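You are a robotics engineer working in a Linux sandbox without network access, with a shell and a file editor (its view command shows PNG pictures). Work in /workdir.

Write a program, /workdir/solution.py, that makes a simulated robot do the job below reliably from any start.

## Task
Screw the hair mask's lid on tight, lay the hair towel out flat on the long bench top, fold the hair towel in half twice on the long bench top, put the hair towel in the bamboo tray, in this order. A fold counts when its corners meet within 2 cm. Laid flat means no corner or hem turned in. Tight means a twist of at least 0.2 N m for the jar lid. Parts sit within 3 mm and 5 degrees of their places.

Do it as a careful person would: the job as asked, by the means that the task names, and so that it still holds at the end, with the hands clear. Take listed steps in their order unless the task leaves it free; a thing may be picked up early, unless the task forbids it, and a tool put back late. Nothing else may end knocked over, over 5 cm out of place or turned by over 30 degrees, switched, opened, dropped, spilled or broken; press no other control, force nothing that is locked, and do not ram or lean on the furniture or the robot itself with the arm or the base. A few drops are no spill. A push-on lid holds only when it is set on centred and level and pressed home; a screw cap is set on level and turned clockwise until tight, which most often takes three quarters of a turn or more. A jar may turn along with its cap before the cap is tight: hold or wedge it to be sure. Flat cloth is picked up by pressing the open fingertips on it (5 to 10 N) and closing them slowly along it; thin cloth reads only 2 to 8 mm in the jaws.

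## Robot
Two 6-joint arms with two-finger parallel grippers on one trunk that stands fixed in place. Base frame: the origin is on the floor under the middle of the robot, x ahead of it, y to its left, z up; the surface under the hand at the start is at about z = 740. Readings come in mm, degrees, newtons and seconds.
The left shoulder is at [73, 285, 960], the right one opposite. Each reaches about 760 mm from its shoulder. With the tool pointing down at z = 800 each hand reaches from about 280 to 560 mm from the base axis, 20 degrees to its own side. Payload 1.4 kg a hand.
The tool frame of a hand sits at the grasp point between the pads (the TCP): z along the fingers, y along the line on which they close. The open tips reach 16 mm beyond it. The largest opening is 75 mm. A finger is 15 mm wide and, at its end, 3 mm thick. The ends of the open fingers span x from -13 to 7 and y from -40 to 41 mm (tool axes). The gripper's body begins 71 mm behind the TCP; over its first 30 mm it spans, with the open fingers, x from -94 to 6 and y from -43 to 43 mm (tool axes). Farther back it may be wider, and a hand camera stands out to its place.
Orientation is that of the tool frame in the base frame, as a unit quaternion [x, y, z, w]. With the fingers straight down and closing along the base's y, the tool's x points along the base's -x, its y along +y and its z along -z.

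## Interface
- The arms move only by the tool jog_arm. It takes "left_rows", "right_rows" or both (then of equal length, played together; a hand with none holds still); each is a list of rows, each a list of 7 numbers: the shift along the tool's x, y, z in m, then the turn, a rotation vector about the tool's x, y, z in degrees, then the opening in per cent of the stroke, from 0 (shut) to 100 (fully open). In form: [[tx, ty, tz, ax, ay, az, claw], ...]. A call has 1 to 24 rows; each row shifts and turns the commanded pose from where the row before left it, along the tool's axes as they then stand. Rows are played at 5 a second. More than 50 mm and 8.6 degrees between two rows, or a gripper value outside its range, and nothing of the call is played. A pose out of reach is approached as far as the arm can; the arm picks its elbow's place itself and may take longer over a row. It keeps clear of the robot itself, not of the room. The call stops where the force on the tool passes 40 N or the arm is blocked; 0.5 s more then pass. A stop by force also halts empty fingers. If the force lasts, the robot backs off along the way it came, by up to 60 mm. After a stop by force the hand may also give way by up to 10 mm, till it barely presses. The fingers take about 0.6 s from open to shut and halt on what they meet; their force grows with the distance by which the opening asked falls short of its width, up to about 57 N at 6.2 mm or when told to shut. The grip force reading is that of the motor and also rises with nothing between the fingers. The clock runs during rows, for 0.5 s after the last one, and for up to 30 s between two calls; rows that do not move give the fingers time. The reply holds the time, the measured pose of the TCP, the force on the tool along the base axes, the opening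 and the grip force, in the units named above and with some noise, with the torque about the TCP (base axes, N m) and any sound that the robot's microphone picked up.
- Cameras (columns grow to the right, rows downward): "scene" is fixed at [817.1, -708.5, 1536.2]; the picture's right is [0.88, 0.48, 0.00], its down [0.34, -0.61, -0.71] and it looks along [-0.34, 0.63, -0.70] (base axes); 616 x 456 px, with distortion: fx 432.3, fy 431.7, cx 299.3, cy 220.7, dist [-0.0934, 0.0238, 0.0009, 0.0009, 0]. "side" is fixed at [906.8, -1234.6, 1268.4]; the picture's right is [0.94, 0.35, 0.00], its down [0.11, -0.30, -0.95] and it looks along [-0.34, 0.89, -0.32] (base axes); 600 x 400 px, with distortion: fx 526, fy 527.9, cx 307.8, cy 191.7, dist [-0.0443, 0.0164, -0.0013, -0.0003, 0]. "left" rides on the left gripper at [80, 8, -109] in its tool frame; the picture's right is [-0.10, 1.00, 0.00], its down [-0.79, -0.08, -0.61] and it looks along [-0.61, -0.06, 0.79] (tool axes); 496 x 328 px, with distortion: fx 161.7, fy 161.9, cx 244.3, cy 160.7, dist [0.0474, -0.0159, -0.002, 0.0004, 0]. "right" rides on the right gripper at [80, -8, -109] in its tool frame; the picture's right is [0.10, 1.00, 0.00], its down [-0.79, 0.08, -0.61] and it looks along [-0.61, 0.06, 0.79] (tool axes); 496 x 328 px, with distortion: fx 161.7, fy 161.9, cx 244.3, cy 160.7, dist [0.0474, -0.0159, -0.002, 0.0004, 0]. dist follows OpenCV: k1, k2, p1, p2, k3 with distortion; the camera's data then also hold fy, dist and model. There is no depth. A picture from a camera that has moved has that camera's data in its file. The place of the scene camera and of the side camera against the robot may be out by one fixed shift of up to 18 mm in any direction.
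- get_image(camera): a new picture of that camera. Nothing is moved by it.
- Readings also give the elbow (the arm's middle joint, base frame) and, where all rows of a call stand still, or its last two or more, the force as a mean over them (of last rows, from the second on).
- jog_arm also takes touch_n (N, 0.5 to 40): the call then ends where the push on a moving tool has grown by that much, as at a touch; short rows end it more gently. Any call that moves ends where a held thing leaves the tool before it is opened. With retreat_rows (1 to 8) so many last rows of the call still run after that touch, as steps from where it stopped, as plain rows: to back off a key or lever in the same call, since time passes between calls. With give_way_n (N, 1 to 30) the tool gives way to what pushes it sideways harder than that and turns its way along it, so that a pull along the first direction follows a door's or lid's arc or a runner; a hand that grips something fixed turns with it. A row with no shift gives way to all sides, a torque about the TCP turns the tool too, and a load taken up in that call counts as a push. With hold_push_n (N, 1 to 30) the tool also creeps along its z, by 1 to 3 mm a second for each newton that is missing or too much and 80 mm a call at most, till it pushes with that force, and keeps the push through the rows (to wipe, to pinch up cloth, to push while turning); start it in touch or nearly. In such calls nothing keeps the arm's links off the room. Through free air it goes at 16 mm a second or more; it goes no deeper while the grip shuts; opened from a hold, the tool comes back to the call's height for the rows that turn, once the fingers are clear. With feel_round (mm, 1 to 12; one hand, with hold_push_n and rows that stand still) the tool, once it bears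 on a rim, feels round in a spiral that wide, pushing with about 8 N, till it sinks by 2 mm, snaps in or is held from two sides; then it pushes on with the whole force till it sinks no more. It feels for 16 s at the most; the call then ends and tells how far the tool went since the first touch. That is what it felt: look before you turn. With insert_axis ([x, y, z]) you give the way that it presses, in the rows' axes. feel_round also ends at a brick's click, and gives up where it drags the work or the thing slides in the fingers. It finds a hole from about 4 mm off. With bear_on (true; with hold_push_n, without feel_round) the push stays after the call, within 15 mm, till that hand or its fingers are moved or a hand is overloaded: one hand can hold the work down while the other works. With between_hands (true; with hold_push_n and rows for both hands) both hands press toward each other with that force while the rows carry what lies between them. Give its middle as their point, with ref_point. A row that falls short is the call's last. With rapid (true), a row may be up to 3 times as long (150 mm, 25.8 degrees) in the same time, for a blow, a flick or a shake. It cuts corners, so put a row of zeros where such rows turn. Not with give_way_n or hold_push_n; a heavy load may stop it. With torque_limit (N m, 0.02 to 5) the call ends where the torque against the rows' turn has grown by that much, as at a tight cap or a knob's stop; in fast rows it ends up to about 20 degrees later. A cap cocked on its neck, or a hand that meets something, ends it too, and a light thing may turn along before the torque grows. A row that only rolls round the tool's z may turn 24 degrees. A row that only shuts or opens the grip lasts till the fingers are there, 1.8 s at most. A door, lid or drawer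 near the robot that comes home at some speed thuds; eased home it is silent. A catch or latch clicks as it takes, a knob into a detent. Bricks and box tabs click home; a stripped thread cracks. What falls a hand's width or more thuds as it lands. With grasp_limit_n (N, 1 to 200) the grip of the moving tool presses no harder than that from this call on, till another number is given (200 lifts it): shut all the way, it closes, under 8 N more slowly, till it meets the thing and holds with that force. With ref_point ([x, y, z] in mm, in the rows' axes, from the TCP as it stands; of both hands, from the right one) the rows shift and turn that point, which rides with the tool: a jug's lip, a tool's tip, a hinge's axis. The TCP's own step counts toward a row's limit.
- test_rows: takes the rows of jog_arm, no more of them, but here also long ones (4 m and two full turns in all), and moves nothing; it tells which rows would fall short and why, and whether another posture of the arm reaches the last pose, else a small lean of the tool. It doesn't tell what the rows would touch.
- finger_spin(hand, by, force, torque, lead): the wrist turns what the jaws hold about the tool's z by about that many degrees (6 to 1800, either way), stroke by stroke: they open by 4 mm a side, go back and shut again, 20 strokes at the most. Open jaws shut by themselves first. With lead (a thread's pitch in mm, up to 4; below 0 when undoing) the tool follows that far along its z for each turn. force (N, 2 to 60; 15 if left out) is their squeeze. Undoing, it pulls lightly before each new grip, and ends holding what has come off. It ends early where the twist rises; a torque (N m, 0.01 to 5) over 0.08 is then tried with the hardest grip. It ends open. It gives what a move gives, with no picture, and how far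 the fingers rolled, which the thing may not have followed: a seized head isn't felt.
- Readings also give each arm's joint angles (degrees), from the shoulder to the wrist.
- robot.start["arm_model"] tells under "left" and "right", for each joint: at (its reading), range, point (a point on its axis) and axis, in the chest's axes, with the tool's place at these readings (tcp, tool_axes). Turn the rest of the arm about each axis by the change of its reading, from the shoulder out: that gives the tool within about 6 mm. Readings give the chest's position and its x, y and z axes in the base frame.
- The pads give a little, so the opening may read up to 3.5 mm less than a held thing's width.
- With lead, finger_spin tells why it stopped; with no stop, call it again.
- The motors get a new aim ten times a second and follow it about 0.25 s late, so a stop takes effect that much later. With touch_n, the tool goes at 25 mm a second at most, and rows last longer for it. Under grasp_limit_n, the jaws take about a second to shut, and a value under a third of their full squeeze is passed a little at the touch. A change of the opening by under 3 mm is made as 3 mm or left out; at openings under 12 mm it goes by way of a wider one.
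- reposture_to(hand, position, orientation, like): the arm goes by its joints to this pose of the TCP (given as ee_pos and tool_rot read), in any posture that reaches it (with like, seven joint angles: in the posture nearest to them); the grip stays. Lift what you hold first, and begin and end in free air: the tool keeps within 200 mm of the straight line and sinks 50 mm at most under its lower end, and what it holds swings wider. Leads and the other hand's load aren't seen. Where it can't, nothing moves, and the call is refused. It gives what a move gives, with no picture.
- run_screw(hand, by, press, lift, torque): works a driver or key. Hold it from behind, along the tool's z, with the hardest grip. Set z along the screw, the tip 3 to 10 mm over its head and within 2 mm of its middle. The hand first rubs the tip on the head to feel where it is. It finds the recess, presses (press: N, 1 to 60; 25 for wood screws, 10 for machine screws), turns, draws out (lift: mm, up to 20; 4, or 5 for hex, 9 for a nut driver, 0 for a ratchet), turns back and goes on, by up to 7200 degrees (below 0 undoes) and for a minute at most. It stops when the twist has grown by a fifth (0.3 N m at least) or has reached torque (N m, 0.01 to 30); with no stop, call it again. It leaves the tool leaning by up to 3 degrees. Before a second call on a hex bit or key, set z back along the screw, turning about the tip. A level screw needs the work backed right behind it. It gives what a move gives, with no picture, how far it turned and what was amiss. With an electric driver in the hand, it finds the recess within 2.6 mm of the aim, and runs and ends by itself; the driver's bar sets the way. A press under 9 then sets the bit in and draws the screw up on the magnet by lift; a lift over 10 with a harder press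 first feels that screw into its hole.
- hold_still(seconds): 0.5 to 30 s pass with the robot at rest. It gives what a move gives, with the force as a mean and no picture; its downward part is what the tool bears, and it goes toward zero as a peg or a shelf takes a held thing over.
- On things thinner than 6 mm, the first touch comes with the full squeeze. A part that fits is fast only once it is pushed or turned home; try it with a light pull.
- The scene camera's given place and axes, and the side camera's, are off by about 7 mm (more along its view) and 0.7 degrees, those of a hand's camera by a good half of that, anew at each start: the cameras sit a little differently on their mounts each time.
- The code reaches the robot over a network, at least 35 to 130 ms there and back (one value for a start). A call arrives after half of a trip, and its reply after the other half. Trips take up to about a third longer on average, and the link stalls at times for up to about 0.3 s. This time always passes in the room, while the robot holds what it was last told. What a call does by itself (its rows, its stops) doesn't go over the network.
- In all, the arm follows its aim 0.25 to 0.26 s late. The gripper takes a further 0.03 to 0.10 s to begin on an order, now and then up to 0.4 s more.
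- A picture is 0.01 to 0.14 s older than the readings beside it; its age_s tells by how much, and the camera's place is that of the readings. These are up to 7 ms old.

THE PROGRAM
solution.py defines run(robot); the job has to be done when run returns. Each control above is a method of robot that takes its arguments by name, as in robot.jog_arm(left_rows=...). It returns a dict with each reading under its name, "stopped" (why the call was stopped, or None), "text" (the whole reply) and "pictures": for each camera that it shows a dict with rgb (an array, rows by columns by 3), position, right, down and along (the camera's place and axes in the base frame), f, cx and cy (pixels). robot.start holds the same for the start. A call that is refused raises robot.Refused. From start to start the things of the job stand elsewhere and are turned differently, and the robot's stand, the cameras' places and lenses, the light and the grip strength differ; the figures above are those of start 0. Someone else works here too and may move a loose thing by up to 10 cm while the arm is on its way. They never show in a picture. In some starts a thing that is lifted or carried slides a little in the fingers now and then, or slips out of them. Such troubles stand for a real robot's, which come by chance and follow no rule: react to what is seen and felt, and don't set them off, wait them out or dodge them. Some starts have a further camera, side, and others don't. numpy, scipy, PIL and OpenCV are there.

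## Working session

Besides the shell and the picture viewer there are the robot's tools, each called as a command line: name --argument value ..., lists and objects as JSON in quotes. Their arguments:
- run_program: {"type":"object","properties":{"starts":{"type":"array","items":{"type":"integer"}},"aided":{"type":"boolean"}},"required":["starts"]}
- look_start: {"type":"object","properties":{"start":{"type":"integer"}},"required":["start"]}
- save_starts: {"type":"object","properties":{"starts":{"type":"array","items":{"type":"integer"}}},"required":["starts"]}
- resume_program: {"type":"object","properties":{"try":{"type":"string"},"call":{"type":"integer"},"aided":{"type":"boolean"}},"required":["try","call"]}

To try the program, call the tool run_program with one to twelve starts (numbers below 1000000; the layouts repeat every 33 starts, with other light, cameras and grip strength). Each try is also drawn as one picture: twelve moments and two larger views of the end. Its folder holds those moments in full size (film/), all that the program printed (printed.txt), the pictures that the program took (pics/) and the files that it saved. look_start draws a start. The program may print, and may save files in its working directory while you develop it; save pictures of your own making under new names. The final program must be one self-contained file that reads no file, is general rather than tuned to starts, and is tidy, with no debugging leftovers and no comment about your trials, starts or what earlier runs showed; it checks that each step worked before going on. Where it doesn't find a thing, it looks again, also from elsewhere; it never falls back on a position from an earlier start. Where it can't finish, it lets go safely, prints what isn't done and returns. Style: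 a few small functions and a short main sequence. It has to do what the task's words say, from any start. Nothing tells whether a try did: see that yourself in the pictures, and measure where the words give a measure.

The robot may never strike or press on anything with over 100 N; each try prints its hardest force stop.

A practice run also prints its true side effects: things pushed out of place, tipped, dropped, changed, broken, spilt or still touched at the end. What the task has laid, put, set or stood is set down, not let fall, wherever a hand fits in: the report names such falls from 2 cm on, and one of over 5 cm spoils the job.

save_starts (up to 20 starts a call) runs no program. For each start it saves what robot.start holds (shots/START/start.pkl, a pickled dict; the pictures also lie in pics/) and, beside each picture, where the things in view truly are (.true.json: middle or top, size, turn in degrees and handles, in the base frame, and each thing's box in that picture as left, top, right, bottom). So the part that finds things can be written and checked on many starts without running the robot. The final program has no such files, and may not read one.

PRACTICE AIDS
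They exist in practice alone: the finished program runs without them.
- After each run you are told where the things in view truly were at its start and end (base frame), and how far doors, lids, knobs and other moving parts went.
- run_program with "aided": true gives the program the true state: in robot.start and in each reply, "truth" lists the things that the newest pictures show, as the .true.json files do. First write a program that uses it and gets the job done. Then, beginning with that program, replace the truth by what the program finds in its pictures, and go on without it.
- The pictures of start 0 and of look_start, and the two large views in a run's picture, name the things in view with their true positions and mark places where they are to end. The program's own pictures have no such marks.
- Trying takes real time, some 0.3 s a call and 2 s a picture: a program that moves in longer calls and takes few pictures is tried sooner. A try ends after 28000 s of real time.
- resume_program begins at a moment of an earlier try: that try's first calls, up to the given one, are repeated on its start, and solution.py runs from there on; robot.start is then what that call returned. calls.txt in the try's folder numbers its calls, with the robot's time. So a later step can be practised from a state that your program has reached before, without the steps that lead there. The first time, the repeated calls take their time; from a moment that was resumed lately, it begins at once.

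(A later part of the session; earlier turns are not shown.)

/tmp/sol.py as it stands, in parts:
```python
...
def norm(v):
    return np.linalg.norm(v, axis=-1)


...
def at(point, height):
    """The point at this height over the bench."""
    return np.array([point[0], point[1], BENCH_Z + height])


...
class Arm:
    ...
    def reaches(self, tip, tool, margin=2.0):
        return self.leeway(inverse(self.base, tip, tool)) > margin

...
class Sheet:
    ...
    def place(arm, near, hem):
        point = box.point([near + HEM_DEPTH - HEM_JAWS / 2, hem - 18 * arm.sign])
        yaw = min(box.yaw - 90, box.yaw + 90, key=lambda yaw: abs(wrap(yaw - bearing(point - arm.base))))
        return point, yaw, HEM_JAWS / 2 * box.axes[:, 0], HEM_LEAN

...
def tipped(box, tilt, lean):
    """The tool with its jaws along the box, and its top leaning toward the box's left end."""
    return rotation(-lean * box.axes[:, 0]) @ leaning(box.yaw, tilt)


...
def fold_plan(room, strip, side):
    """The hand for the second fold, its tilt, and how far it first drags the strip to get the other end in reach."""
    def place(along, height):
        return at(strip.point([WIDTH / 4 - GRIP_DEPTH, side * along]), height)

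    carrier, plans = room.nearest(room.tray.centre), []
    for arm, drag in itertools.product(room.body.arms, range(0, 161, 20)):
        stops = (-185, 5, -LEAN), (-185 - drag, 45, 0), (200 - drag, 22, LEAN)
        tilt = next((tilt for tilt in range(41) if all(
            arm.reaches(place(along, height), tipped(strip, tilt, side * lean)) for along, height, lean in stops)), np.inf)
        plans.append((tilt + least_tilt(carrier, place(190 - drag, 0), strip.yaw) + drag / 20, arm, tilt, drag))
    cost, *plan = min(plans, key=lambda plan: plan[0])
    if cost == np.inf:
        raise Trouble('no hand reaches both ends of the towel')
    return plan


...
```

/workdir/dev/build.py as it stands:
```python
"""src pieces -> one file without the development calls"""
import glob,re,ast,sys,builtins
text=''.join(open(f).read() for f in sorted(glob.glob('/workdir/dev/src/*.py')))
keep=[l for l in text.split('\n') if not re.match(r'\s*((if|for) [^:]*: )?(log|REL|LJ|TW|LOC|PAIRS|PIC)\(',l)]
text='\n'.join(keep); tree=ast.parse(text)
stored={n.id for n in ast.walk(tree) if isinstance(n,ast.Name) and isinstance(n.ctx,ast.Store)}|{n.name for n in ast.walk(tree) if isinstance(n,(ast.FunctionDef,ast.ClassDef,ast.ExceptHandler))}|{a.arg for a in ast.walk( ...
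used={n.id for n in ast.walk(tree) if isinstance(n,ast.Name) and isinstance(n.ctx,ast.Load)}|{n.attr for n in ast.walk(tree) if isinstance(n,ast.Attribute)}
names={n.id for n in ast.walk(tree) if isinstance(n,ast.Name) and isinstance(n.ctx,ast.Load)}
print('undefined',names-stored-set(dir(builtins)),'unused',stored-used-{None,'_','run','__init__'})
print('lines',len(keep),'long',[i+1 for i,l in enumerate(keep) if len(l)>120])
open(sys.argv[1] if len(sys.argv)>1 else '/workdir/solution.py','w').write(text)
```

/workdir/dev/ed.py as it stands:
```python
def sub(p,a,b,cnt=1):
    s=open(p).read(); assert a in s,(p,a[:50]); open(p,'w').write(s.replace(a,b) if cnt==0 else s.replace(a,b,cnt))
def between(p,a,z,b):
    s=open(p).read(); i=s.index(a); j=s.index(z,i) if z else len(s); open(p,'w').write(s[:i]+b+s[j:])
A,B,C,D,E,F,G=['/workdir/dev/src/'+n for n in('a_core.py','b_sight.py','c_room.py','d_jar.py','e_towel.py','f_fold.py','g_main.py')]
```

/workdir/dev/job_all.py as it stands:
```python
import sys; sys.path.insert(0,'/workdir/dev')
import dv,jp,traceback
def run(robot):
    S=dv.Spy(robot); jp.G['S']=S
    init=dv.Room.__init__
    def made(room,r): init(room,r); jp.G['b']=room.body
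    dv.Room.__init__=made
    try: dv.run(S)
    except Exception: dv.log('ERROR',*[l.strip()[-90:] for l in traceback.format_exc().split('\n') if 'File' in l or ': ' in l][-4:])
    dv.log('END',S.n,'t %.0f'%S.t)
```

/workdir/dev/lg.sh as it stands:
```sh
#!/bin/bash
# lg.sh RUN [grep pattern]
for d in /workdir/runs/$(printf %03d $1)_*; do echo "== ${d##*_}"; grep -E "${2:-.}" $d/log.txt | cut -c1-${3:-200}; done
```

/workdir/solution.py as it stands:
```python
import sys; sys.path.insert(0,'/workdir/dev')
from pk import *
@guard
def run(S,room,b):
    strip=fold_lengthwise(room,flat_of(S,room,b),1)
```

```bash
cd /workdir/dev; cat src/b_sight.py src/c_room.py
```

```text
# ------------------------------------------------------------------- cameras

class Camera:
    """A camera, fixed in the room or riding on an arm, with the error found in its mount."""

    def __init__(self, name, data, arm=None):
        self.name, self.arm, self.error = name, arm, np.zeros(6)
        self.place, self.axes = given_pose(data)
        if arm:
            tcp, tool = arm.read_pose
            self.place, self.axes = tool.T @ (self.place - tcp) - TIP, tool.T @ self.axes

    def adapt(self, pictures, bench):
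        """Learn how warm and how bright the bench top looks to this camera."""
        points = grid(bench.centre, 800, 12).reshape(-1, 3)
        points = points[bench.outside(points) < 0]
        seen = np.concatenate([p.colours(p.pixels(points)) for p in pictures if p.camera is self])
        seen = seen[warmth(seen) > 0.05]
        self.wood, self.light = np.median(warmth(seen)), np.percentile(seen.sum(-1), 70)


def given_pose(data):
    return np.array(data['position']), np.array([data['right'], data['down'], data['along']]).T


def warmth(rgb):
    """Above 0 for wood, about 0 for grey, well below 0 for the towel."""
    return (rgb[..., 0] - rgb[..., 2]) / (rgb.sum(-1) + 15)


# Corners of the parts of a hand that its own camera sees, in tool axes from the fingertips.
FINGER = np.array([[9, -1, 2], [9, 5, 2], [12, 25, -62], [12, 25, -95], [-35, -1, -85]])
PALM = np.array([[12, y, z] for y in (-44, 44) for z in (-79, -120)])


class Picture:
    def __init__(self, camera, data):
        self.camera = camera
        self.rgb = cv2.GaussianBlur(np.asarray(data['rgb'], np.float32), (0, 0), 0.6)
        self.focal = np.array([data['f'], data.get('fy', data['f'])])
        self.middle = np.array([data['cx'], data['cy']])
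        self.dist = np.array(data.get('dist', np.zeros(5)), float)
        if camera.arm:
            place, axes = given_pose(data)
            tool = axes @ camera.axes.T
            self.read_tip = place - tool @ camera.place
            self.q = inverse(camera.arm.base, self.read_tip, tool)
        self.locate()
        self.hand = np.zeros(self.rgb.shape[:2], np.uint8)
        if camera.arm:
            finger = FINGER + [0, camera.arm.gap / 2, 0]
            for part in finger, finger * [1, -1, 1], PALM:
                outline = self.pixels(self.tip + part @ self.tool.T).round().astype(np.int32)
                cv2.fillConvexPoly(self.hand, cv2.convexHull(outline), 1)

    def locate(self):
        camera, arm = self.camera, self.camera.arm
        self.tip, self.tool = chain(arm.base, self.q + arm.offset)[2:] if arm else (0, np.eye(3))
        self.place = self.tip + self.tool @ (camera.place + camera.error[:3])
        self.axes = self.tool @ camera.axes @ rotation(camera.error[3:])

    def distorted(self, xy):
        k1, k2, p1, p2 = self.dist[:4]
        square = (xy ** 2).sum(-1, keepdims=True)
        return (xy * (1 + k1 * square + k2 * square ** 2) + [p2, p1] * (square + 2 * xy ** 2)
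                + 2 * np.array([p1, p2]) * xy.prod(-1, keepdims=True))

    def pixels(self, points):
        """Where points show; those out of view come far outside the picture."""
        local = (points - self.place) @ self.axes
        xy = local[..., :2] / np.maximum(local[..., 2:], 0.1 * norm(local)[..., None])
        inside = norm(xy)[..., None] < 1.85
        return np.where(inside, self.distorted(xy) * self.focal, -1e4) + self.middle

    def local_rays(self, pixels):
        xy = seen = (pixels - self.middle) / self.focal
        for _ in range(6):
            xy = xy + seen - self.distorted(xy)
        return unit(np.concatenate([xy, np.ones_like(xy[..., :1])], -1))

    def rays(self, pixels):
        return self.local_rays(pixels) @ self.axes.T

    def colours(self, pixels):
        """The colours at these pixels, NaN outside the picture."""
        rows, columns = pixels[..., 1], pixels[..., 0]
        return np.stack([map_coordinates(plane, [rows, columns], order=1, cval=np.nan)
                         for plane in self.rgb.transpose(2, 0, 1)], -1)

    def tint(self, rgb):
        """Warmth beyond that of the bench top; NaN where the dark robot is in the way."""
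        tint, light = warmth(rgb) - self.camera.wood, rgb.sum(-1) / self.camera.light
        hidden = (light < 0.15) | ((light < 0.5) & (abs(tint - GREY_TINT) < 0.065))
        return np.where(hidden, np.nan, tint)

    def tints(self, points):
        pixels = self.pixels(points)
        hidden = map_coordinates(self.hand, [pixels[..., 1], pixels[..., 0]], order=0)
        return np.where(hidden, np.nan, self.tint(self.colours(pixels)))

    def sharpness(self, points):
        """Pixels for each square millimetre of a level surface at these points."""
        way = self.place - points
        return self.focal[0] ** 2 * abs(way[..., 2]) / norm(way) ** 3

    def edges(self, pixels, normal, feature, reach):
        """Near each pixel, where the feature falls most steeply along the normal, and how far."""
        steps = np.arange(-reach - 1.5, reach + 1.6, 0.5)
        line = pixels[:, None] + steps[:, None] * normal[:, None]
        along = normal[:, None, ::-1] * [1, -1]
        profile = feature(sum(self.colours(line + k * along) for k in (-1, 0, 1)) / 3)
        fall = np.nan_to_num(profile[:, :-4] - profile[:, 4:])
        best = fall[:, 1:-1].argmax(1)
        before, peak, after = (fall[np.arange(len(best)), best + k] for k in range(3))
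        shift = steps[best + 3] + (after - before) / np.maximum(8 * peak - 4 * (before + after), 1e-9)
        clear = (np.maximum(before, after) <= peak) & (np.minimum(before, after) > 0)
        return pixels + shift[:, None] * normal, np.where(clear, peak, 0)

    def normals(self, points, outward):
        """In the picture, the outward direction of a level edge through each point."""
        pixels = self.pixels(points)
        normal = unit(self.pixels(points + np.cross(UP, outward)) - pixels)[:, ::-1] * [1, -1]
        return normal * np.sign((normal * (self.pixels(points + outward) - pixels)).sum(1))[:, None]


# ------------------------------------------------------------ finding things

BENCH_SIZE, TRAY_SIZE, BOARD_SIZE = (810.0, 1400.0), (330.0, 220.0), (170.0, 80.0)
TRAY_HEIGHT, BOARD_HEIGHT = 30.0, 8.0
GREY_TINT, TRAY_TINT, TOWEL_TINT = -0.115, 0.08, -0.29


def grid(centre, half, step, height=0.0):
    """Points of a square on a level; the first index runs along x and the second along y."""
    steps = np.arange(-(half // step), half // step + 1) * step
    return at(centre, height) + np.stack(np.meshgrid(steps, steps, [0], indexing='ij'), -1)[:, :, 0]


class Shape:
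    """A level rectangle whose first side runs along its yaw; with a radius it grows round."""

    def __init__(self, centre, yaw=0.0, size=(0, 0), height=0.0, radius=0.0):
        self.centre, self.yaw, self.size = at(centre, height), yaw, np.array(size, float)
        self.height, self.radius, self.axes = height, radius, turn(2, yaw)[:, :2]

    def point(self, local):
        return self.centre + np.asarray(local) @ self.axes.T

    def outside(self, points):
        """How far points lie outside it; below 0 inside."""
        beyond = abs((points - self.centre) @ self.axes) - self.size / 2
        return norm(np.maximum(beyond, 0)) + np.minimum(beyond.max(-1), 0) - self.radius

    def outline(self, count):
        """So many points along each side, and the outward direction at each."""
        shares = np.linspace(-1, 1, count + 2)[1:-1, None]
        sides = np.array([[1, 0], [0, 1], [-1, 0], [0, -1]])
        points = np.concatenate([side + shares * side[::-1] for side in sides]) * self.size / 2
        return self.point(points), np.repeat(sides, count, 0) @ self.axes.T


def blend(pictures, points, vote, doubt=0.03):
    """The pictures' votes for these points, weighed by sharpness; 0 where none sees them."""
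    votes = np.array([vote(picture, points) for picture in pictures])
    weights = np.array([p.sharpness(points) for p in pictures]) * ~np.isnan(votes)
    return (np.nansum(votes * weights, 0) / (weights.sum(0) + doubt)).astype(np.float32)


def match(votes, points, band, size=(0, 0), radius=0.0, allowed=True):
    """The shape with the most votes just inside its outline and the fewest just outside."""
    step, height = points[1, 0, 0] - points[0, 0, 0], points[0, 0, 2] - BENCH_Z
    around = grid([0, 0], norm(np.array(size)) / 2 + radius + band, step)
    best = -np.inf, None
    for yaw in range(-90, 90, 2) if size[0] else [0]:
        outside = Shape([0, 0], yaw, size, radius=radius).outside(around)
        inner, outer = (np.clip(k * outside / step, 0, 1) * (abs(outside) < band) for k in (-1, 1))
        kernel = (inner / inner.sum() - outer / outer.sum()).astype(np.float32)
        score = cv2.filter2D(votes, -1, kernel, borderType=cv2.BORDER_CONSTANT) * allowed
        if score.max() > best[0]:
            best = score.max(), Shape(points.reshape(-1, 3)[score.argmax()], yaw, size, height, radius)
    return best


def like(tint):
    """A vote that is 1 for this tint, and -1 for the bench top and for what is far from both."""
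    return lambda picture, points: np.clip(1.4 - 3 * abs(picture.tints(points) / tint - 1), -1, 1)


def find_bench(pictures):
    def wooden(picture, points):
        seen = picture.colours(picture.pixels(points))
        return np.where(seen.sum(-1) > 150, np.clip(warmth(seen) / 0.05 - 1.3, -1, 1), np.nan)

    points = grid([400, 100], 1600, 16)
    return match(blend(pictures, points, wooden, 0.003), points, 80, BENCH_SIZE)[1]


def find_tray(pictures, bench):
    points = grid(bench.centre, 780, 5, 0.6 * TRAY_HEIGHT)
    votes = blend(pictures, points, like(TRAY_TINT))
    score, rough = match(votes, points, 30, TRAY_SIZE, allowed=bench.outside(points) < -80)
    return measure_tray(pictures, rough) if score > 0.5 else None


def measure_tray(pictures, rough):
    """The tray by its outline in the hands' pictures, or None if that is not near the rough place."""
    def moved(x):
        return Shape(rough.centre[:2] + x[:2], rough.yaw + x[2], TRAY_SIZE, TRAY_HEIGHT)

    def misfit(x):
        points = moved(x).outline(25)[0]
        return np.concatenate([x / 30] + [((picture.pixels(points - drop) - pixels) * normal).sum(1)[good]
                                          for picture, drop, pixels, normal, good in found])

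    x = np.zeros(3)
    for reach in (14, 8, 4):
        (points, outward), found = moved(x).outline(25), []
        for picture in (picture for picture in pictures if picture.camera.arm):
            drop = (((picture.place - points) * outward).sum(1) > 0)[:, None] * TRAY_HEIGHT * UP
            normal = picture.normals(points - drop, outward)
            pixels, fall = picture.edges(picture.pixels(points - drop), normal, picture.tint, reach)
            inner, outer = (picture.tint(picture.colours(pixels + k * normal)) for k in (-2.5, 2.5))
            good = (fall > 0.015) & (inner > TRAY_TINT / 2) & (abs(outer) < TRAY_TINT / 2)
            found.append((picture, drop, pixels, normal, good))
        x = least_squares(misfit, x, loss='soft_l1').x
    seen = sum(good.reshape(4, -1).sum(1) for *_, good in found)
    return moved(x) if min(seen[0] + seen[2], seen[1] + seen[3]) >= 10 else None


def find_board(pictures, bench, tray):
    """The board has the bench's colour, but it is paler and has sharp edges."""
    def paler(picture, points):
        seen = picture.colours(picture.pixels(points))
        wood = (abs(picture.tint(seen)) < 0.04).astype(np.float32)
        light = np.log(np.nan_to_num(seen.sum(-1)) + 1) * wood
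        around = cv2.blur(light, (9, 9)) / (cv2.blur(wood, (9, 9)) + 1e-6)
        return np.where(wood > 0, np.clip((light - around) / 0.07, -1, 1), np.nan)

    points = grid([350, 0], 720, 3, BOARD_HEIGHT)
    votes = blend([picture for picture in pictures if picture.camera.arm], points, paler)
    votes *= (bench.outside(points) < -15) & (tray.outside(points) > 30)
    score, board = match(votes, points, 9, BOARD_SIZE)
    return board if score > 0.4 else None


class Round:
    """A round thing: its tint and the rings (radius, height) that make its outline."""

    def __init__(self, name, tint, width, rings):
        self.name, self.tint, self.width, self.rings = name, tint, width, rings
        self.top_radius, self.height = rings[0]

    def search(self, pictures, near, half, allowed):
        """Its rough place within a square, or None."""
        points = grid(near, half, 3, self.height + 2)
        votes = blend(pictures, points, like(self.tint))
        score, shape = match(votes, points, 12, radius=self.top_radius, allowed=allowed(points))
        return at(shape.centre, 0) if score > 0.6 else None

    def measure(self, picture, foot):
        """The middle of its foot by its outline in one picture, or None."""
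        circle = np.array([heading(angle) for angle in range(0, 360, 5)])
        normal, sign = circle[::2, :2], np.sign(self.tint)
        rings = np.concatenate([radius * circle + height * UP for radius, height in self.rings])
        for reach in (9, 5, 3):
            outline = rings[(picture.pixels(foot + rings) @ normal.T).argmax(0)]
            pixels, fall = picture.edges(picture.pixels(foot + outline), normal,
                                         lambda rgb: sign * picture.tint(rgb), reach)
            inner = picture.tint(picture.colours(pixels - 2.5 * normal))
            outer = picture.tint(picture.colours(pixels + 2.5 * normal))
            good = (fall > 0.015) & (abs(inner / self.tint - 1) < 0.6) & (abs(outer) < 0.045)
            if good.sum() < 14:
                return None

            def misfit(shift):
                seen = picture.pixels(foot + flat(shift) + outline)
                return ((seen - pixels) * normal).sum(1)[good]

            foot = foot + flat(least_squares(misfit, [0, 0], loss='soft_l1').x)
        return foot


JAR = Round('jar', -0.07, 56, [(25, 56), (28, 44), (28, 40)])
LID = Round('lid', 0.12, 58, [(29, 14), (29, 0)])
CLOSED = Round('closed jar', 0.12, 58, [(29, 61), (29, 47)])


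# --------------------------------------------------------------- calibration

# How far the joints (degrees), a camera's mount (mm, degrees) and the fingertips (mm) may be out.
ARM_DOUBT = np.array([1.5, 2.0, 2.0, 3.0, 3.0, 3.0, 2.5, 2.5, 2.5, 0.3, 0.3, 0.3])
TIP_DOUBT = 4.0
PLAY = 0.35


def bench_edges(picture, bench, reach):
    """Rays (camera axes) to the edges of the bench top, with each one's place on the outline."""
    points, outward = bench.outline(70)
    normal = picture.normals(points, outward)
    pixels, fall = picture.edges(picture.pixels(points), normal, warmth, reach)
    inner, outer = (picture.colours(pixels + k * normal) for k in (-3, 3))
    good = ((fall > 0.02) & (warmth(inner) > 0.07) & (warmth(outer) < 0.6 * warmth(inner))
            & (warmth(outer) > -0.1) & (outer.sum(-1) > 0.5 * inner.sum(-1))
            & (((points - picture.place) * outward).sum(1) > 0))
    return np.flatnonzero(good), picture.local_rays(pixels[good])


def edge_misfit(picture, points, outward, rays, slack):
    """How far the rays miss the edges, less what the play in the joints explains."""
    planes = unit(np.cross(points - picture.place, np.cross(UP, outward))) @ picture.axes
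    miss = (planes * rays).sum(1) * picture.focal[0]
    weight = 1 / np.sqrt(1 + abs(miss) / slack)
    lever = np.cross(rays, planes) * weight[:, None] * picture.focal[0] * np.radians(PLAY)
    play = np.linalg.solve(lever.T @ lever + np.eye(3), lever.T @ (weight * miss))
    return np.r_[weight * miss - lever @ play, play, (picture.tip - picture.read_tip) / TIP_DOUBT]


def calibrate(pictures, rough):
    """Fit the bench, the joints' offsets and the hand cameras' mounts to the bench's edges."""
    cameras = list(dict.fromkeys(picture.camera for picture in pictures))

    def assume(x):
        for camera, errors in zip(cameras, x[3:].reshape(-1, 12) * ARM_DOUBT):
            camera.arm.offset, camera.error = errors[:6], errors[6:]
        for picture in pictures:
            picture.locate()
        return Shape(rough.centre[:2] + 10 * x[:2], rough.yaw + x[2], BENCH_SIZE)

    def misfit(x):
        points, outward = assume(x).outline(70)
        return np.concatenate([x[3:], x[:3] / 5] + [
            edge_misfit(picture, points[index], outward[index], rays, reach / 4)
            for picture, (index, rays) in zip(pictures, found)])

    x = np.zeros(3 + 12 * len(cameras))
    for reach in (24, 24, 14, 14, 7, 7, 4, 4, 4):
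        bench = assume(x)
        found = [bench_edges(picture, bench, reach) for picture in pictures]
        misses = misfit(x)
        slopes = [(misfit(x + step) - misses) / 0.01 for step in 0.01 * np.eye(len(x))]
        x = x - np.linalg.lstsq(np.transpose(slopes), misses, rcond=None)[0]
    return assume(x)


# ------------------------------------------------------------------ the room

# Places (x, y to the arm's own side, height) with pitch and roll from which a hand views the bench.
VIEWS = [(300, 310, 215, 0, 0), (430, 330, 200, 3, 0), (400, 430, 170, 0, 75),
         (430, 170, 170, 0, -75), (600, 160, 130, 45, 0), (400, 160, 220, 6, 20),
         (560, 330, 300, 60, -40)]


class Room:
    """The robot and what it has found out about its bench."""

    def __init__(self, robot):
        self.robot, self.body = robot, Body(robot)
        self.cameras = {name: Camera(name, data, getattr(self.body, name, None))
                        for name, data in robot.start['pictures'].items()}
        self.places = {}
        self.bench = self.tray = self.board = self.heap = self.site = None
        self.slack = 0

    def look(self, name):
        """A picture of this camera, taken anew if its arm had not come to rest."""
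        camera = self.cameras[name]
        picture = Picture(camera, self.robot.get_image(camera=name)['pictures'][name])
        if camera.arm: log('   sway',name,(picture.tip - camera.arm.tip)@camera.arm.tool,rotation_vector(camera.arm.tool.T@picture.tool))
        if camera.arm and norm(picture.tip - camera.arm.tip) > 4:
            self.body.wait(0.6)
            picture = Picture(camera, self.robot.get_image(camera=name)['pictures'][name])
        return picture

    def tour(self, views):
        """Pictures of both hands from these views, and of the room's cameras."""
        pictures = []
        for x, y, height, pitch, roll in views:
            self.body.move({arm: arm.pose(at([x, y * arm.sign], height), pitch, roll * arm.sign)
                            for arm in self.body.arms}, speed=240)
            pictures += [self.look(arm.name) for arm in self.body.arms]
        return pictures + [self.look(name) for name, camera in self.cameras.items() if not camera.arm]

    def survey(self):
        """Calibrate the arms and find the things on the bench."""
        pictures = [Picture(self.cameras[name], data) for name, data in self.robot.start['pictures'].items()]
        pictures += self.tour(VIEWS)
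        self.bench = calibrate([p for p in pictures if p.camera.arm], find_bench(pictures))
        self.body.update(self.body.reply)
        for arm in self.body.arms:
            arm.aim = arm.aim + arm.offset
        for camera in self.cameras.values():
            camera.adapt(pictures, self.bench)
        self.take_stock(pictures, [JAR, LID])

    def take_stock(self, pictures, *states):
        """Find the things in these pictures, and in more of them if one is missing.

        The states are the sets of round things that may stand on the bench.
        """
        for views in VIEWS[::-2], VIEWS, None:
            self.tray = find_tray(pictures, self.bench)
            if self.tray:
                self.board, self.heap = find_board(pictures, self.bench, self.tray), find_heap(pictures, self.bench)
                for things in states:
                    self.places = {thing: thing.search(pictures, self.bench.centre, 780, self.is_open)
                                   for thing in things}
                    if all(found is not None for found in (self.board, self.heap, *self.places.values())):
                        return
            log('stock incomplete')
            if views:
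                pictures = self.tour(views)
        raise Trouble('not all things can be found on the bench')

    def find_towel(self):
        """Look over the bench for the towel, and for the tray."""
        for views in VIEWS[1::2], VIEWS:
            pictures = self.tour(views)
            self.tray, self.heap = find_tray(pictures, self.bench) or self.tray, find_heap(pictures, self.bench)
            log('tray err',TRAYERR(self.tray))
            if self.heap:
                return
        raise Trouble('the towel is not on the bench')

    def follow_tray(self, picture):
        """Take the tray's place from this picture, where it shows well enough."""
        tray = measure_tray([picture], self.tray) or find_tray([picture], self.bench)
        log('tray err',TRAYERR(tray),'was',TRAYERR(self.tray))
        self.tray = tray or self.tray

    def nearest(self, point):
        return min(self.body.arms, key=lambda arm: norm(point - arm.base))

    def is_open(self, points):
        return (self.bench.outside(points) < 0) & (self.tray.outside(points) > 0)

    def support(self, point, radius):
        """The height at which a round thing rests there: on the board, partly on it, or off it."""
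        return BOARD_HEIGHT * np.clip(0.6 - self.board.outside(point) / radius * 0.6, 0, 1)

    def clearance(self, points, but=None):
        """The distance from these points to the nearest thing that stands on the bench."""
        things = [Shape(place, radius=thing.width / 2) for thing, place in self.places.items() if thing is not but]
        return np.min([shape.outside(points) for shape in things + [self.tray, self.heap]], 0)

    def crowding(self, shape):
        """How far the things on the bench reach into the room that a towel of this shape needs."""
        things = (self.tray.outline(20)[0], 45), (self.board.outline(12)[0], 15), (self.places[CLOSED][None], 90)
        return sum(max(gap - shape.outside(points).min(), 0) for points, gap in things)

    def free_spot(self, arm, wish, thing, room=75, least_x=230):
        """The clear, flat spot nearest to the wish where this hand can stand upright."""
        points = grid(arm.base, 420, 10).reshape(-1, 3)
        free = np.min([self.clearance(points, thing), self.board.outside(points) + 10,
                       20 - self.bench.outside(points)], 0)
        reach = abs(norm(points[:, :2] - arm.base[:2]) - 355)
        cost = norm(points - at(wish, 0)) + 20 * np.maximum(room - free, 0) + 1e4 * ((reach > 50) | (points[:, 0] < least_x))
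        return points[cost.argmin()]


def parked(arm):
    return arm.pose(at([370, 450 * arm.sign], 220), 30)


def find_heap(pictures, bench):
    points = grid(bench.centre, 780, 5, 10)
    blue = blend(pictures, points, like(TOWEL_TINT)) * (bench.outside(points) < 0) > 0
    _, labels, stats, _ = cv2.connectedComponentsWithStats(blue.astype(np.uint8))
    if stats[1:, cv2.CC_STAT_AREA].max(initial=0) < 150:
        return None
    inside = points[labels == 1 + stats[1:, cv2.CC_STAT_AREA].argmax()]
    centre, size, yaw = cv2.minAreaRect(inside[:, :2].astype(np.float32))
    return Shape(centre, yaw, size)
```

```bash
cd /workdir/dev; cat > _e.py <<'EOF'
from ed import *
sub(C,"""        reach = abs(norm(points[:, :2] - arm.base[:2]) - 355)
        cost = norm(points - at(wish, 0)) + 20 * np.maximum(room - free, 0) + 1e4 * ((reach > 50) | (points[:, 0] < least_x))
""","""        beyond = (abs(norm(points[:, :2] - arm.base[:2]) - 355) > 50) | (points[:, 0] < least_x)
        cost = norm(points - at(wish, 0)) + 20 * np.maximum(room - free, 0) + 1e4 * beyond
""")
sub(F,"""        tilt = next((tilt for tilt in range(41) if all(
            arm.reaches(place(along, height), tipped(strip, tilt, side * lean)) for along, height, lean in stops)), np.inf)
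""","""        tilt = next((tilt for tilt in range(41) if all(
            arm.reaches(place(y, height), tipped(strip, tilt, side * lean)) for y, height, lean in stops)), np.inf)
""")
EOF
python _e.py; python build.py /tmp/sol.py; cp job_all.py ../solution.py; cp -r src src_v116
```

```text
undefined set() unused set()
lines 1838 long []
```

run_program --starts '[100,110]' --aided true

```text
start 100: the program ran to its end; ended at 2278 s after 1490 calls; force stops 19, the hardest at 40 N; side effects: none; picture: runs/116_start100/film.png
truly, at the start (base frame, mm): hair mask jar middle [302.0, -440.0, 772.0], turned 41.0 degrees; jar lid middle [403.0, -113.0, 747.0], turned 52.0 degrees; hair towel middle [541.0, -325.0, 760.0], its own corners [[497.0, -207.0, 743.0], [612.0, -244.0, 743.0], [656.0, -294.0, 771.0], [501.0, -436.0, 743.0]], 31% lying open; long bench top top [635.0, 135.0, 740.0], turned -90.0 degrees; towel basket top [435.0, 290.0, 745.0], turned -82.0 degrees; jar board middle [324.0, -334.0, 744.0], turned -111.0 degrees; bamboo tray middle [435.0, 290.0, 755.0], turned -82.0 degrees
truly, at the end (base frame, mm): hair mask jar middle [300.0, -519.0, 768.0], turned -57.0 degrees; jar lid middle [300.0, -519.0, 793.0], turned 153.0 degrees; hair towel middle [421.0, 289.0, 757.0], its own corners [[522.0, 254.0, 769.0], [523.0, 248.0, 763.0], [544.0, 230.0, 749.0], [536.0, 237.0, 748.0]], 28% lying open; long bench top top [635.0, 135.0, 740.0], turned -90.0 degrees; towel basket top [435.0, 290.0, 745.0], turned -82.0 degrees; jar board middle [329.0, -331.0, 744.0], turned -110.0 degrees; bamboo tray middle [435.0, 290.0, 755.0], turned -82.0 degrees

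start 110: the program ran to its end; ended at 840 s after 578 calls; force stops 0; side effects: none; picture: runs/116_start110/film.png
truly, at the start (base frame, mm): hair mask jar middle [474.0, -156.0, 768.0], turned -115.0 degrees; jar lid middle [480.0, -275.0, 747.0], turned 86.0 degrees; hair towel middle [653.0, -370.0, 760.0], its own corners [[598.0, -269.0, 743.0], [722.0, -289.0, 743.0], [768.0, -333.0, 756.0], [550.0, -402.0, 745.0]], 28% lying open; long bench top top [635.0, 135.0, 740.0], turned -90.0 degrees; towel basket top [463.0, 317.0, 745.0], turned -100.0 degrees; jar board middle [354.0, -330.0, 744.0], turned -111.0 degrees; bamboo tray middle [463.0, 317.0, 755.0], turned -100.0 degrees
truly, at the end (base frame, mm): hair mask jar middle [432.0, -214.0, 768.0], turned 34.0 degrees; jar lid middle [450.0, -232.0, 769.0], turned -139.0 degrees; hair towel middle [653.0, -370.0, 760.0], its own corners [[598.0, -269.0, 743.0], [722.0, -289.0, 743.0], [768.0, -333.0, 756.0], [550.0, -402.0, 745.0]], 28% lying open; long bench top top [635.0, 135.0, 740.0], turned -90.0 degrees; towel basket top [463.0, 317.0, 745.0], turned -100.0 degrees; jar board middle [354.0, -330.0, 744.0], turned -111.0 degrees; bamboo tray middle [463.0, 317.0, 755.0], turned -100.0 degrees
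Stopped, as not all things can be found on the bench: the lid is not screwed on tight; the towel is not laid flat, folded twice and put in the tray.
```

```bash
cd /workdir; dev/lg.sh 116 'TROUBLE|ERROR|PAIRS|CHECK|FLAT|FOLD|TRAY|END|plan|first fold|second fold|in the tray|first \[|before \[|pinched \[|dest \[|    over \[|opened|risen' 170
```

```text
== start100
FLAT 273
  first [-130.  130.  214.] [-136.  139. -210.]
    before [276] (-127,227,3) (134,215,3) (110,-217,3) (-126,-204,3) top 29.0 tips [-115.  202.   50.   50.] [-114. -200.   52.   50.]
    pinched [285] (-99,226,5) (128,216,3) (101,-219,3) (-108,-205,5) top 27.0 tips [-99. 204.   0.   7.] [-107. -192.    1.    6.]
  dest [-43.  89. 217.] [ -39.   89. -212.]
  dest [-42.  90. 218.] [ -24.   85. -211.]
  dest [-41.  90. 219.] [ -25.   82. -202.]
    over [300] (57,234,24) (92,217,3) (77,-217,3) (50,-202,22) top 38.0 tips [ 57. 213.  21.   4.] [  51. -190.   22.    4.]
    opened [301] (95,237,17) (92,217,3) (77,-217,3) (130,-195,9) top 19.0 tips [ 70. 215.  25.  70.] [  69. -191.   31.   70.]
    risen [302] (95,237,17) (92,217,3) (77,-217,3) (130,-195,9) top 19.0 tips [ 68. 217.  72.  70.] [  67. -190.   76.   70.]
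    the first fold [305] (75,225,17) (71,205,3) (57,-228,3) (109,-207,9) top 19.0 tips [ 14. 179. 149.  70.] [   9. -189.  151.   70.]
    PAIRS 01 20 23 57 | 03 433 12 434 | all 454 open 0.56
TROUBLE 305 the corners do not meet after the first fold
FLAT 573
  first [-117.  134.  216.] [-122.  167. -207.]
    before [576] (127,214,5) (-105,225,3) (-113,-209,3) (126,-209,4) top 26.0 tips [-115.  199.   54.   50.] [-111. -204.   51.   50.]
    pinched [584] (122,221,5) (-87,224,2) (-94,-210,9) (118,-212,4) top 26.0 tips [-87. 202.   1.   8.] [ -92. -192.    1.    4.]
  dest [-33.  70. 221.] [ -43.   85. -207.]
  dest [-44.  70. 223.] [ -25.   80. -204.]
  dest [-43.  70. 223.] [ -26.   76. -196.]
    over [599] (73,226,4) (39,236,24) (42,-199,25) (66,-208,3) top 49.0 tips [ 38. 216.  25.   6.] [  44. -182.   21.    4.]
    opened [600] (72,226,3) (112,236,10) (130,-190,12) (67,-209,3) top 18.0 tips [ 54. 218.  30.  70.] [  65. -188.   30.   70.]
    risen [601] (72,226,3) (112,236,10) (130,-190,13) (67,-209,3) top 18.0 tips [ 53. 221.  77.  70.] [  64. -187.   75.   70.]
    the first fold [603] (64,209,3) (104,219,10) (122,-207,13) (59,-226,3) top 18.0 tips [ 21. 172. 154.  70.] [  21. -192.  154.   70.]
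    PAIRS 01 41 23 66 | 03 435 12 426 | all 447 open 0.58
TROUBLE 603 the corners do not meet after the first fold
FLAT 761
  first [-128.  133.  216.] [-138.  161. -213.]
    before [764] (-122,226,3) (136,223,3) (130,-215,5) (-139,-210,3) top 9.0 tips [-125.  190.   53.   50.] [ -99. -207.   94.   50.]
  first [-130.  123.  216.] [-138.  158. -211.]
    before [779] (-124,222,6) (125,223,3) (130,-215,5) (-139,-210,3) top 16.0 tips [-124.  188.   55.   50.] [-100. -209.   95.   50.]
  first [-126.  121.  216.] [-138.  158. -212.]
    before [794] (-122,223,7) (122,223,3) (130,-215,5) (-139,-210,3) top 19.0 tips [-125.  191.   54.   50.] [-100. -208.   96.   50.]
  first [-127.  121.  216.] [-138.  158. -212.]
    before [809] (-121,222,7) (122,223,3) (130,-215,5) (-139,-210,3) top 19.0 tips [-127.  190.   52.   50.] [-101. -207.   96.   50.]
TROUBLE 821 the corners of the towel could not be pinched
FLAT 981
  first [-128.  134.  218.] [-127.  183. -209.]
    before [984] (-124,224,3) (135,228,3) (140,-206,5) (-126,-212,3) top 12.0 tips [-116.  200.   48.   50.] [-115. -202.   52.   50.]
    pinched [991] (-98,223,5) (129,229,3) (131,-208,6) (-109,-202,5) top 20.0 tips [-99. 203.   1.   8.] [-103. -188.    2.    8.]
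  dest [-42.  91. 227.] [ -38.  123. -204.]
  dest [-42.  92. 229.] [  -6.  115. -195.]
  dest [-38.  91. 230.] [  -8.  112. -189.]
    over [1006] (58,242,23) (94,233,3) (100,-202,3) (79,-191,24) top 39.0 tips [ 57. 222.  21.   4.] [  82. -172.   22.    3.]
    opened [1007] (93,243,17) (95,233,3) (101,-202,3) (127,-189,13) top 27.0 tips [ 70. 224.  21.  70.] [  99. -178.   32.   70.]
    risen [1008] (93,243,17) (95,233,3) (101,-202,3) (127,-189,13) top 27.0 tips [ 71. 227.  68.  70.] [  98. -177.   78.   70.]
    the first fold [1011] (56,218,17) (59,208,3) (64,-227,3) (91,-214,13) top 27.0 tips [ 14. 179. 146.  70.] [   9. -190.  154.   70.]
    PAIRS 01 10 23 29 | 03 433 12 435 | all 444 open 0.52
TROUBLE 1011 the corners do not meet after the first fold
FLAT 1247
  first [-120.  112.  219.] [-134.  141. -207.]
    before [1250] (112,225,3) (-88,225,3) (-119,-211,3) (108,-205,3) top 19.0 tips [-117.  202.   47.   50.] [-116. -202.   53.   50.]
TROUBLE 1250 a hem of the towel is turned in
FLAT 1399
  first [-117.  143.  212.] [-140.  159. -212.]
    before [1402] (127,-210,6) (-139,-208,7) (-109,226,10) (144,217,6) top 14.0 tips [-118.  204.   50.   50.] [-110. -202.   52.   50.]
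    pinched [1409] (124,-212,4) (-125,-200,15) (-86,214,29) (142,219,7) top 29.0 tips [-88. 200.   1.   4.] [-125. -190.    5.    2.]
  dest [-29.  88. 235.] [ -42.    4. -221.]
  dest [-41.  90. 234.] [ -54.  121. -186.]
  dest [-30.  91. 240.] [ -23.  110. -178.]
    over [1424] (98,-188,7) (78,-176,30) (55,245,48) (91,244,7) top 48.0 tips [ 57. 231.  21.   4.] [  79. -164.   24.    2.]
    opened [1425] (100,-187,6) (105,-171,15) (106,249,3) (91,245,3) top 26.0 tips [ 72. 234.  24.  70.] [ 100. -166.   34.   70.]
    risen [1426] (100,-187,6) (105,-171,15) (106,249,3) (91,245,4) top 26.0 tips [ 70. 236.  72.  70.] [  96. -165.   82.   70.]
    the first fold [1429] (65,-219,6) (70,-203,15) (71,217,3) (56,213,4) top 26.0 tips [ 22. 178. 149.  70.] [   9. -188.  152.   70.]
    PAIRS 01 16 23 16 | 03 432 12 421 | all 436 open 0.5
FOLD1 1429
  plan right tilt 23 drag 100 inside 50
    over [1455] (52,168,23) (53,180,49) (80,225,3) (67,221,3) top 51.0 tips [ 37. 195.  28.   7.]
CHECK after the second fold [162.3 244.2] dent 27 at [ 4.7 -7.3] 3.8
    after the second fold [1459] (33,68,24) (37,73,16) (61,89,3) (48,85,3) top 42.0 tips
    PAIRS 01 7 23 13 | 03 23 12 28 | all 35 open 0.27
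FOLD2 1459
    over [1485] (47,66,58) (59,69,51) (73,88,23) (59,84,17) top 58.0 tips [ 8. 52. 20. 11.]
CHECK in the tray [160.5 235.9] dent 29 at [-3.   1.4] -3.0
    in the tray [1489] (52,87,29) (58,87,23) (79,105,9) (71,98,8) top 43.0 tips [  2.  14. 199.  70.]
    PAIRS 01 6 23 11 | 03 22 12 28 | all 33 open 0.28
TRAY 1489
END 1490 t 2278
== start110
TROUBLE 112 the lid slipped out of the hand
TROUBLE 178 not all things can be found on the bench
TROUBLE 244 not all things can be found on the bench
TROUBLE 310 not all things can be found on the bench
TROUBLE 376 not all things can be found on the bench
TROUBLE 442 not all things can be found on the bench
TROUBLE 508 not all things can be found on the bench
TROUBLE 574 not all things can be found on the bench
END 578 t 840
```

```bash
cd /workdir; grep -v sway runs/116_start100/log.txt | sed -n '1,400p' | awk '/^FLAT 761/{f=1} f{print; n++} n>22{exit}' | cut -c1-170; grep -iE 'stop|force' runs/116_start100/calls.txt | cut -c1-160 | head -30; grep -v sway runs/116_start110/log.txt | cut -c1-210 | head -40
```

```text
FLAT 761
  first [-128.  133.  216.] [-138.  161. -213.]
    before [764] (-122,226,3) (136,223,3) (130,-215,5) (-139,-210,3) top 9.0 tips [-125.  190.   53.   50.] [ -99. -207.   94.   50.]
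pinch [('left', 7.0, 3), ('right', 0.0, 10)]
  first [-130.  123.  216.] [-138.  158. -211.]
    before [779] (-124,222,6) (125,223,3) (130,-215,5) (-139,-210,3) top 16.0 tips [-124.  188.   55.   50.] [-100. -209.   95.   50.]
pinch [('left', 7.1, 5), ('right', 0.0, 10)]
  first [-126.  121.  216.] [-138.  158. -212.]
    before [794] (-122,223,7) (122,223,3) (130,-215,5) (-139,-210,3) top 19.0 tips [-125.  191.   54.   50.] [-100. -208.   96.   50.]
pinch [('left', 6.7, 5), ('right', 0.0, 10)]
  first [-127.  121.  216.] [-138.  158. -212.]
    before [809] (-121,222,7) (122,223,3) (130,-215,5) (-139,-210,3) top 19.0 tips [-127.  190.   52.   50.] [-101. -207.   96.   50.]
pinch [('left', 6.4, 4), ('right', 0.0, 10)]
TROUBLE 821 the corners of the towel could not be pinched
    [821 t1224 r2405] towel (287,68,6) (518,155,3) (675,-254,5) (421,-341,3) 1.0 top 17.0
tray err [-2.7  0.2 -0.1]
end right [282.9  74.9] [308.5  62.7] corner 0 off [ 4.1 -6.9] z 6
end right [284.5  86.7] [310.1  73.8] corner 0 off [  2.5 -18.7] z 6
pinch [('right', 6.2, 0)]
hang [851 t1276 r2502] towel (480,86,469) (476,137,340) (531,40,82) (463,72,139) 0.13 top 528.0
tail [853 t1283 r2514] towel (459,-424,27) (466,-280,16) (569,-57,4) (401,-121,25) 0.47 top 77.0
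tip [564. -66.] corner 2 off [5. 9.] z 4 apart 397
end right [574. -48.] [573.3 -75.8] corner 2 off [-5. -9.] z 5
seen jar [ 471.  -153.8  740. ] [-3.   2.2] tilt 0
gripped jar gap 54.9 obj-tip [ 2.9 -1.2 10.7] tilt 0 tip [ 471.1 -153.8   17.3] miss [0.  0.  1.3]
set jar gap 74.7 obj-tip [ 5.1 -0.3 15.8] tilt 0 tip [ 376.9 -132.7   12.2] miss [-3.1 -2.7 -2.8]
seen lid [ 478.3 -275.3  740. ] [-1.7 -0.3] tilt 0
seen lid [ 478.2 -273.7  740. ] [-1.8  1.3] tilt 0
gripped lid gap 56.4 obj-tip [ 2.7 -0.8  5.2] tilt 0 tip [ 477.3 -274.2    1.8] miss [-0.9 -0.5 -0.7]
lay: jar [ 379.2 -132.6  740. ] [-2.8  0.4] lid [-0.   0.9 -2.5] [-1.6  0.7]
lay: jar [ 378.3 -131.1  740. ] [-3.7  1.9] lid [-0.5  0.5 -2.5] [-3.2  1.8]
lay: jar [ 378.5 -130.6  740. ] [-3.5  2.4] lid [-0.3  0.9 -2.5] [-3.2  2.9]
over [67] lid-jar [-2.  0. 43.] tilts 0 0 yaws 111.0 -106.0 jar-tip [ 4.8 -0.8] tip [ 377.2 -132.2   66.9] roll 0.1 Tz -0.03 gap 56.4 
laid [70] lid-jar [ 0.  0. 29.] tilts 0 0 yaws 111.0 -106.0 jar-tip [ 2.8 -0.3] tip [ 379.2 -132.7   52. ] roll 0.3 Tz 0.00 gap 75.0 
clamp [76] lid-jar [ 0.  0. 29.] tilts 0 0 yaws 111.0 -107.0 jar-tip [ 1.8 -0.1] tip [ 380.2 -131.9   32.4] roll -0.2 Tz -0.02 gap 75.0 
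clamp [80] lid-jar [ 0.  0. 29.] tilts 0 0 yaws 110.0 -107.0 jar-tip [ 1.3 -1.7] tip [ 380.7 -130.3   32.7] roll 90.1 Tz -0.01 gap 75.0 
clamp [83] lid-jar [ 0.  0. 29.] tilts 0 0 yaws 110.0 -107.0 jar-tip [1.2 0.6] tip [ 379.8 -132.6   32.6] roll 45.1 Tz 0.02 gap 75.0 
clamp [86] lid-jar [ 0.  0. 29.] tilts 0 0 yaws 110.0 -107.0 jar-tip [ 1.8 -1.4] tip [ 379.2 -130.6   31.2] roll -0.1 Tz 0.00 gap 75.0 
regrip [90] lid-jar [ 0.  0. 29.] tilts 0 0 yaws 110.0 -107.0 jar-tip [ 0.7 -1.2] tip [ 380.3 -130.8   53.2] roll 0.2 Tz -0.04 gap 56.4 (75.0, array([367.8, 449.3, 957.9]))
turned [96] lid-jar [ 0.  0. 28.] tilts 1 1 yaws 4.0 -19.0 jar-tip [ 0.  -1.9] tip [ 380.  -132.1   51.7] roll -99.8 Tz 0.00 gap 56.4 
regrip [101] lid-jar [ 1.  0. 27.] tilts 0 0 yaws 4.0 -19.0 jar-tip [ 0.9 -3. ] tip [ 379.1 -131.    50.6] roll 95.1 Tz -0.02 gap 56.7 (75.0, array([367.6, 449.3, 957.6]))
turned [105] lid-jar [ 0.  0. 26.] tilts 1 1 yaws 156.0 -37.0 jar-tip [-0.4 -1.8] tip [ 374.4 -130.2   49.2] roll -100.0 Tz 0.05 gap 56.7 
regrip [109] lid-jar [ 0.  0. 26.] tilts 0 0 yaws 156.0 -37.0 jar-tip [ 1.3 -3. ] tip [ 373.7 -130.    50.4] roll 10.3 Tz -0.07 gap 56.7 (75.0, array([367.7, 449.3, 957.4]))
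   STOP 111 stopped in row 16 (right hand): the held thing left the tool; the commanded pose
   NOTE 111 heard thud
up [112] lid-jar [ 18. -18.   1.] tilts 89 89 yaws -139.0 34.0 jar-tip [ 62.5 -63. ] tip [ 369.5 -151.   206.3] roll 10.3 Tz 0.00 gap 0.0 
TROUBLE 112 the lid slipped out of the hand
    [112 t172 r195] towel (598,-269,3) (722,-289,3) (768,-333,16) (550,-402,5) 0.28 top 50.0
stock incomplete
stock incomplete
stock incomplete
TROUBLE 178 not all things can be found on the bench
    [178 t258 r303] towel (598,-269,3) (722,-289,3) (768,-333,16) (550,-402,5) 0.28 top 50.0
stock incomplete
stock incomplete
stock incomplete
TROUBLE 244 not all things can be found on the bench
    [244 t351 r419] towel (598,-269,3) (722,-289,3) (768,-333,16) (550,-402,5) 0.28 top 50.0
stock incomplete
stock incomplete
stock incomplete
TROUBLE 310 not all things can be found on the bench
    [310 t444 r543] towel (598,-269,3) (722,-289,3) (768,-333,16) (550,-402,5) 0.28 top 50.0
```

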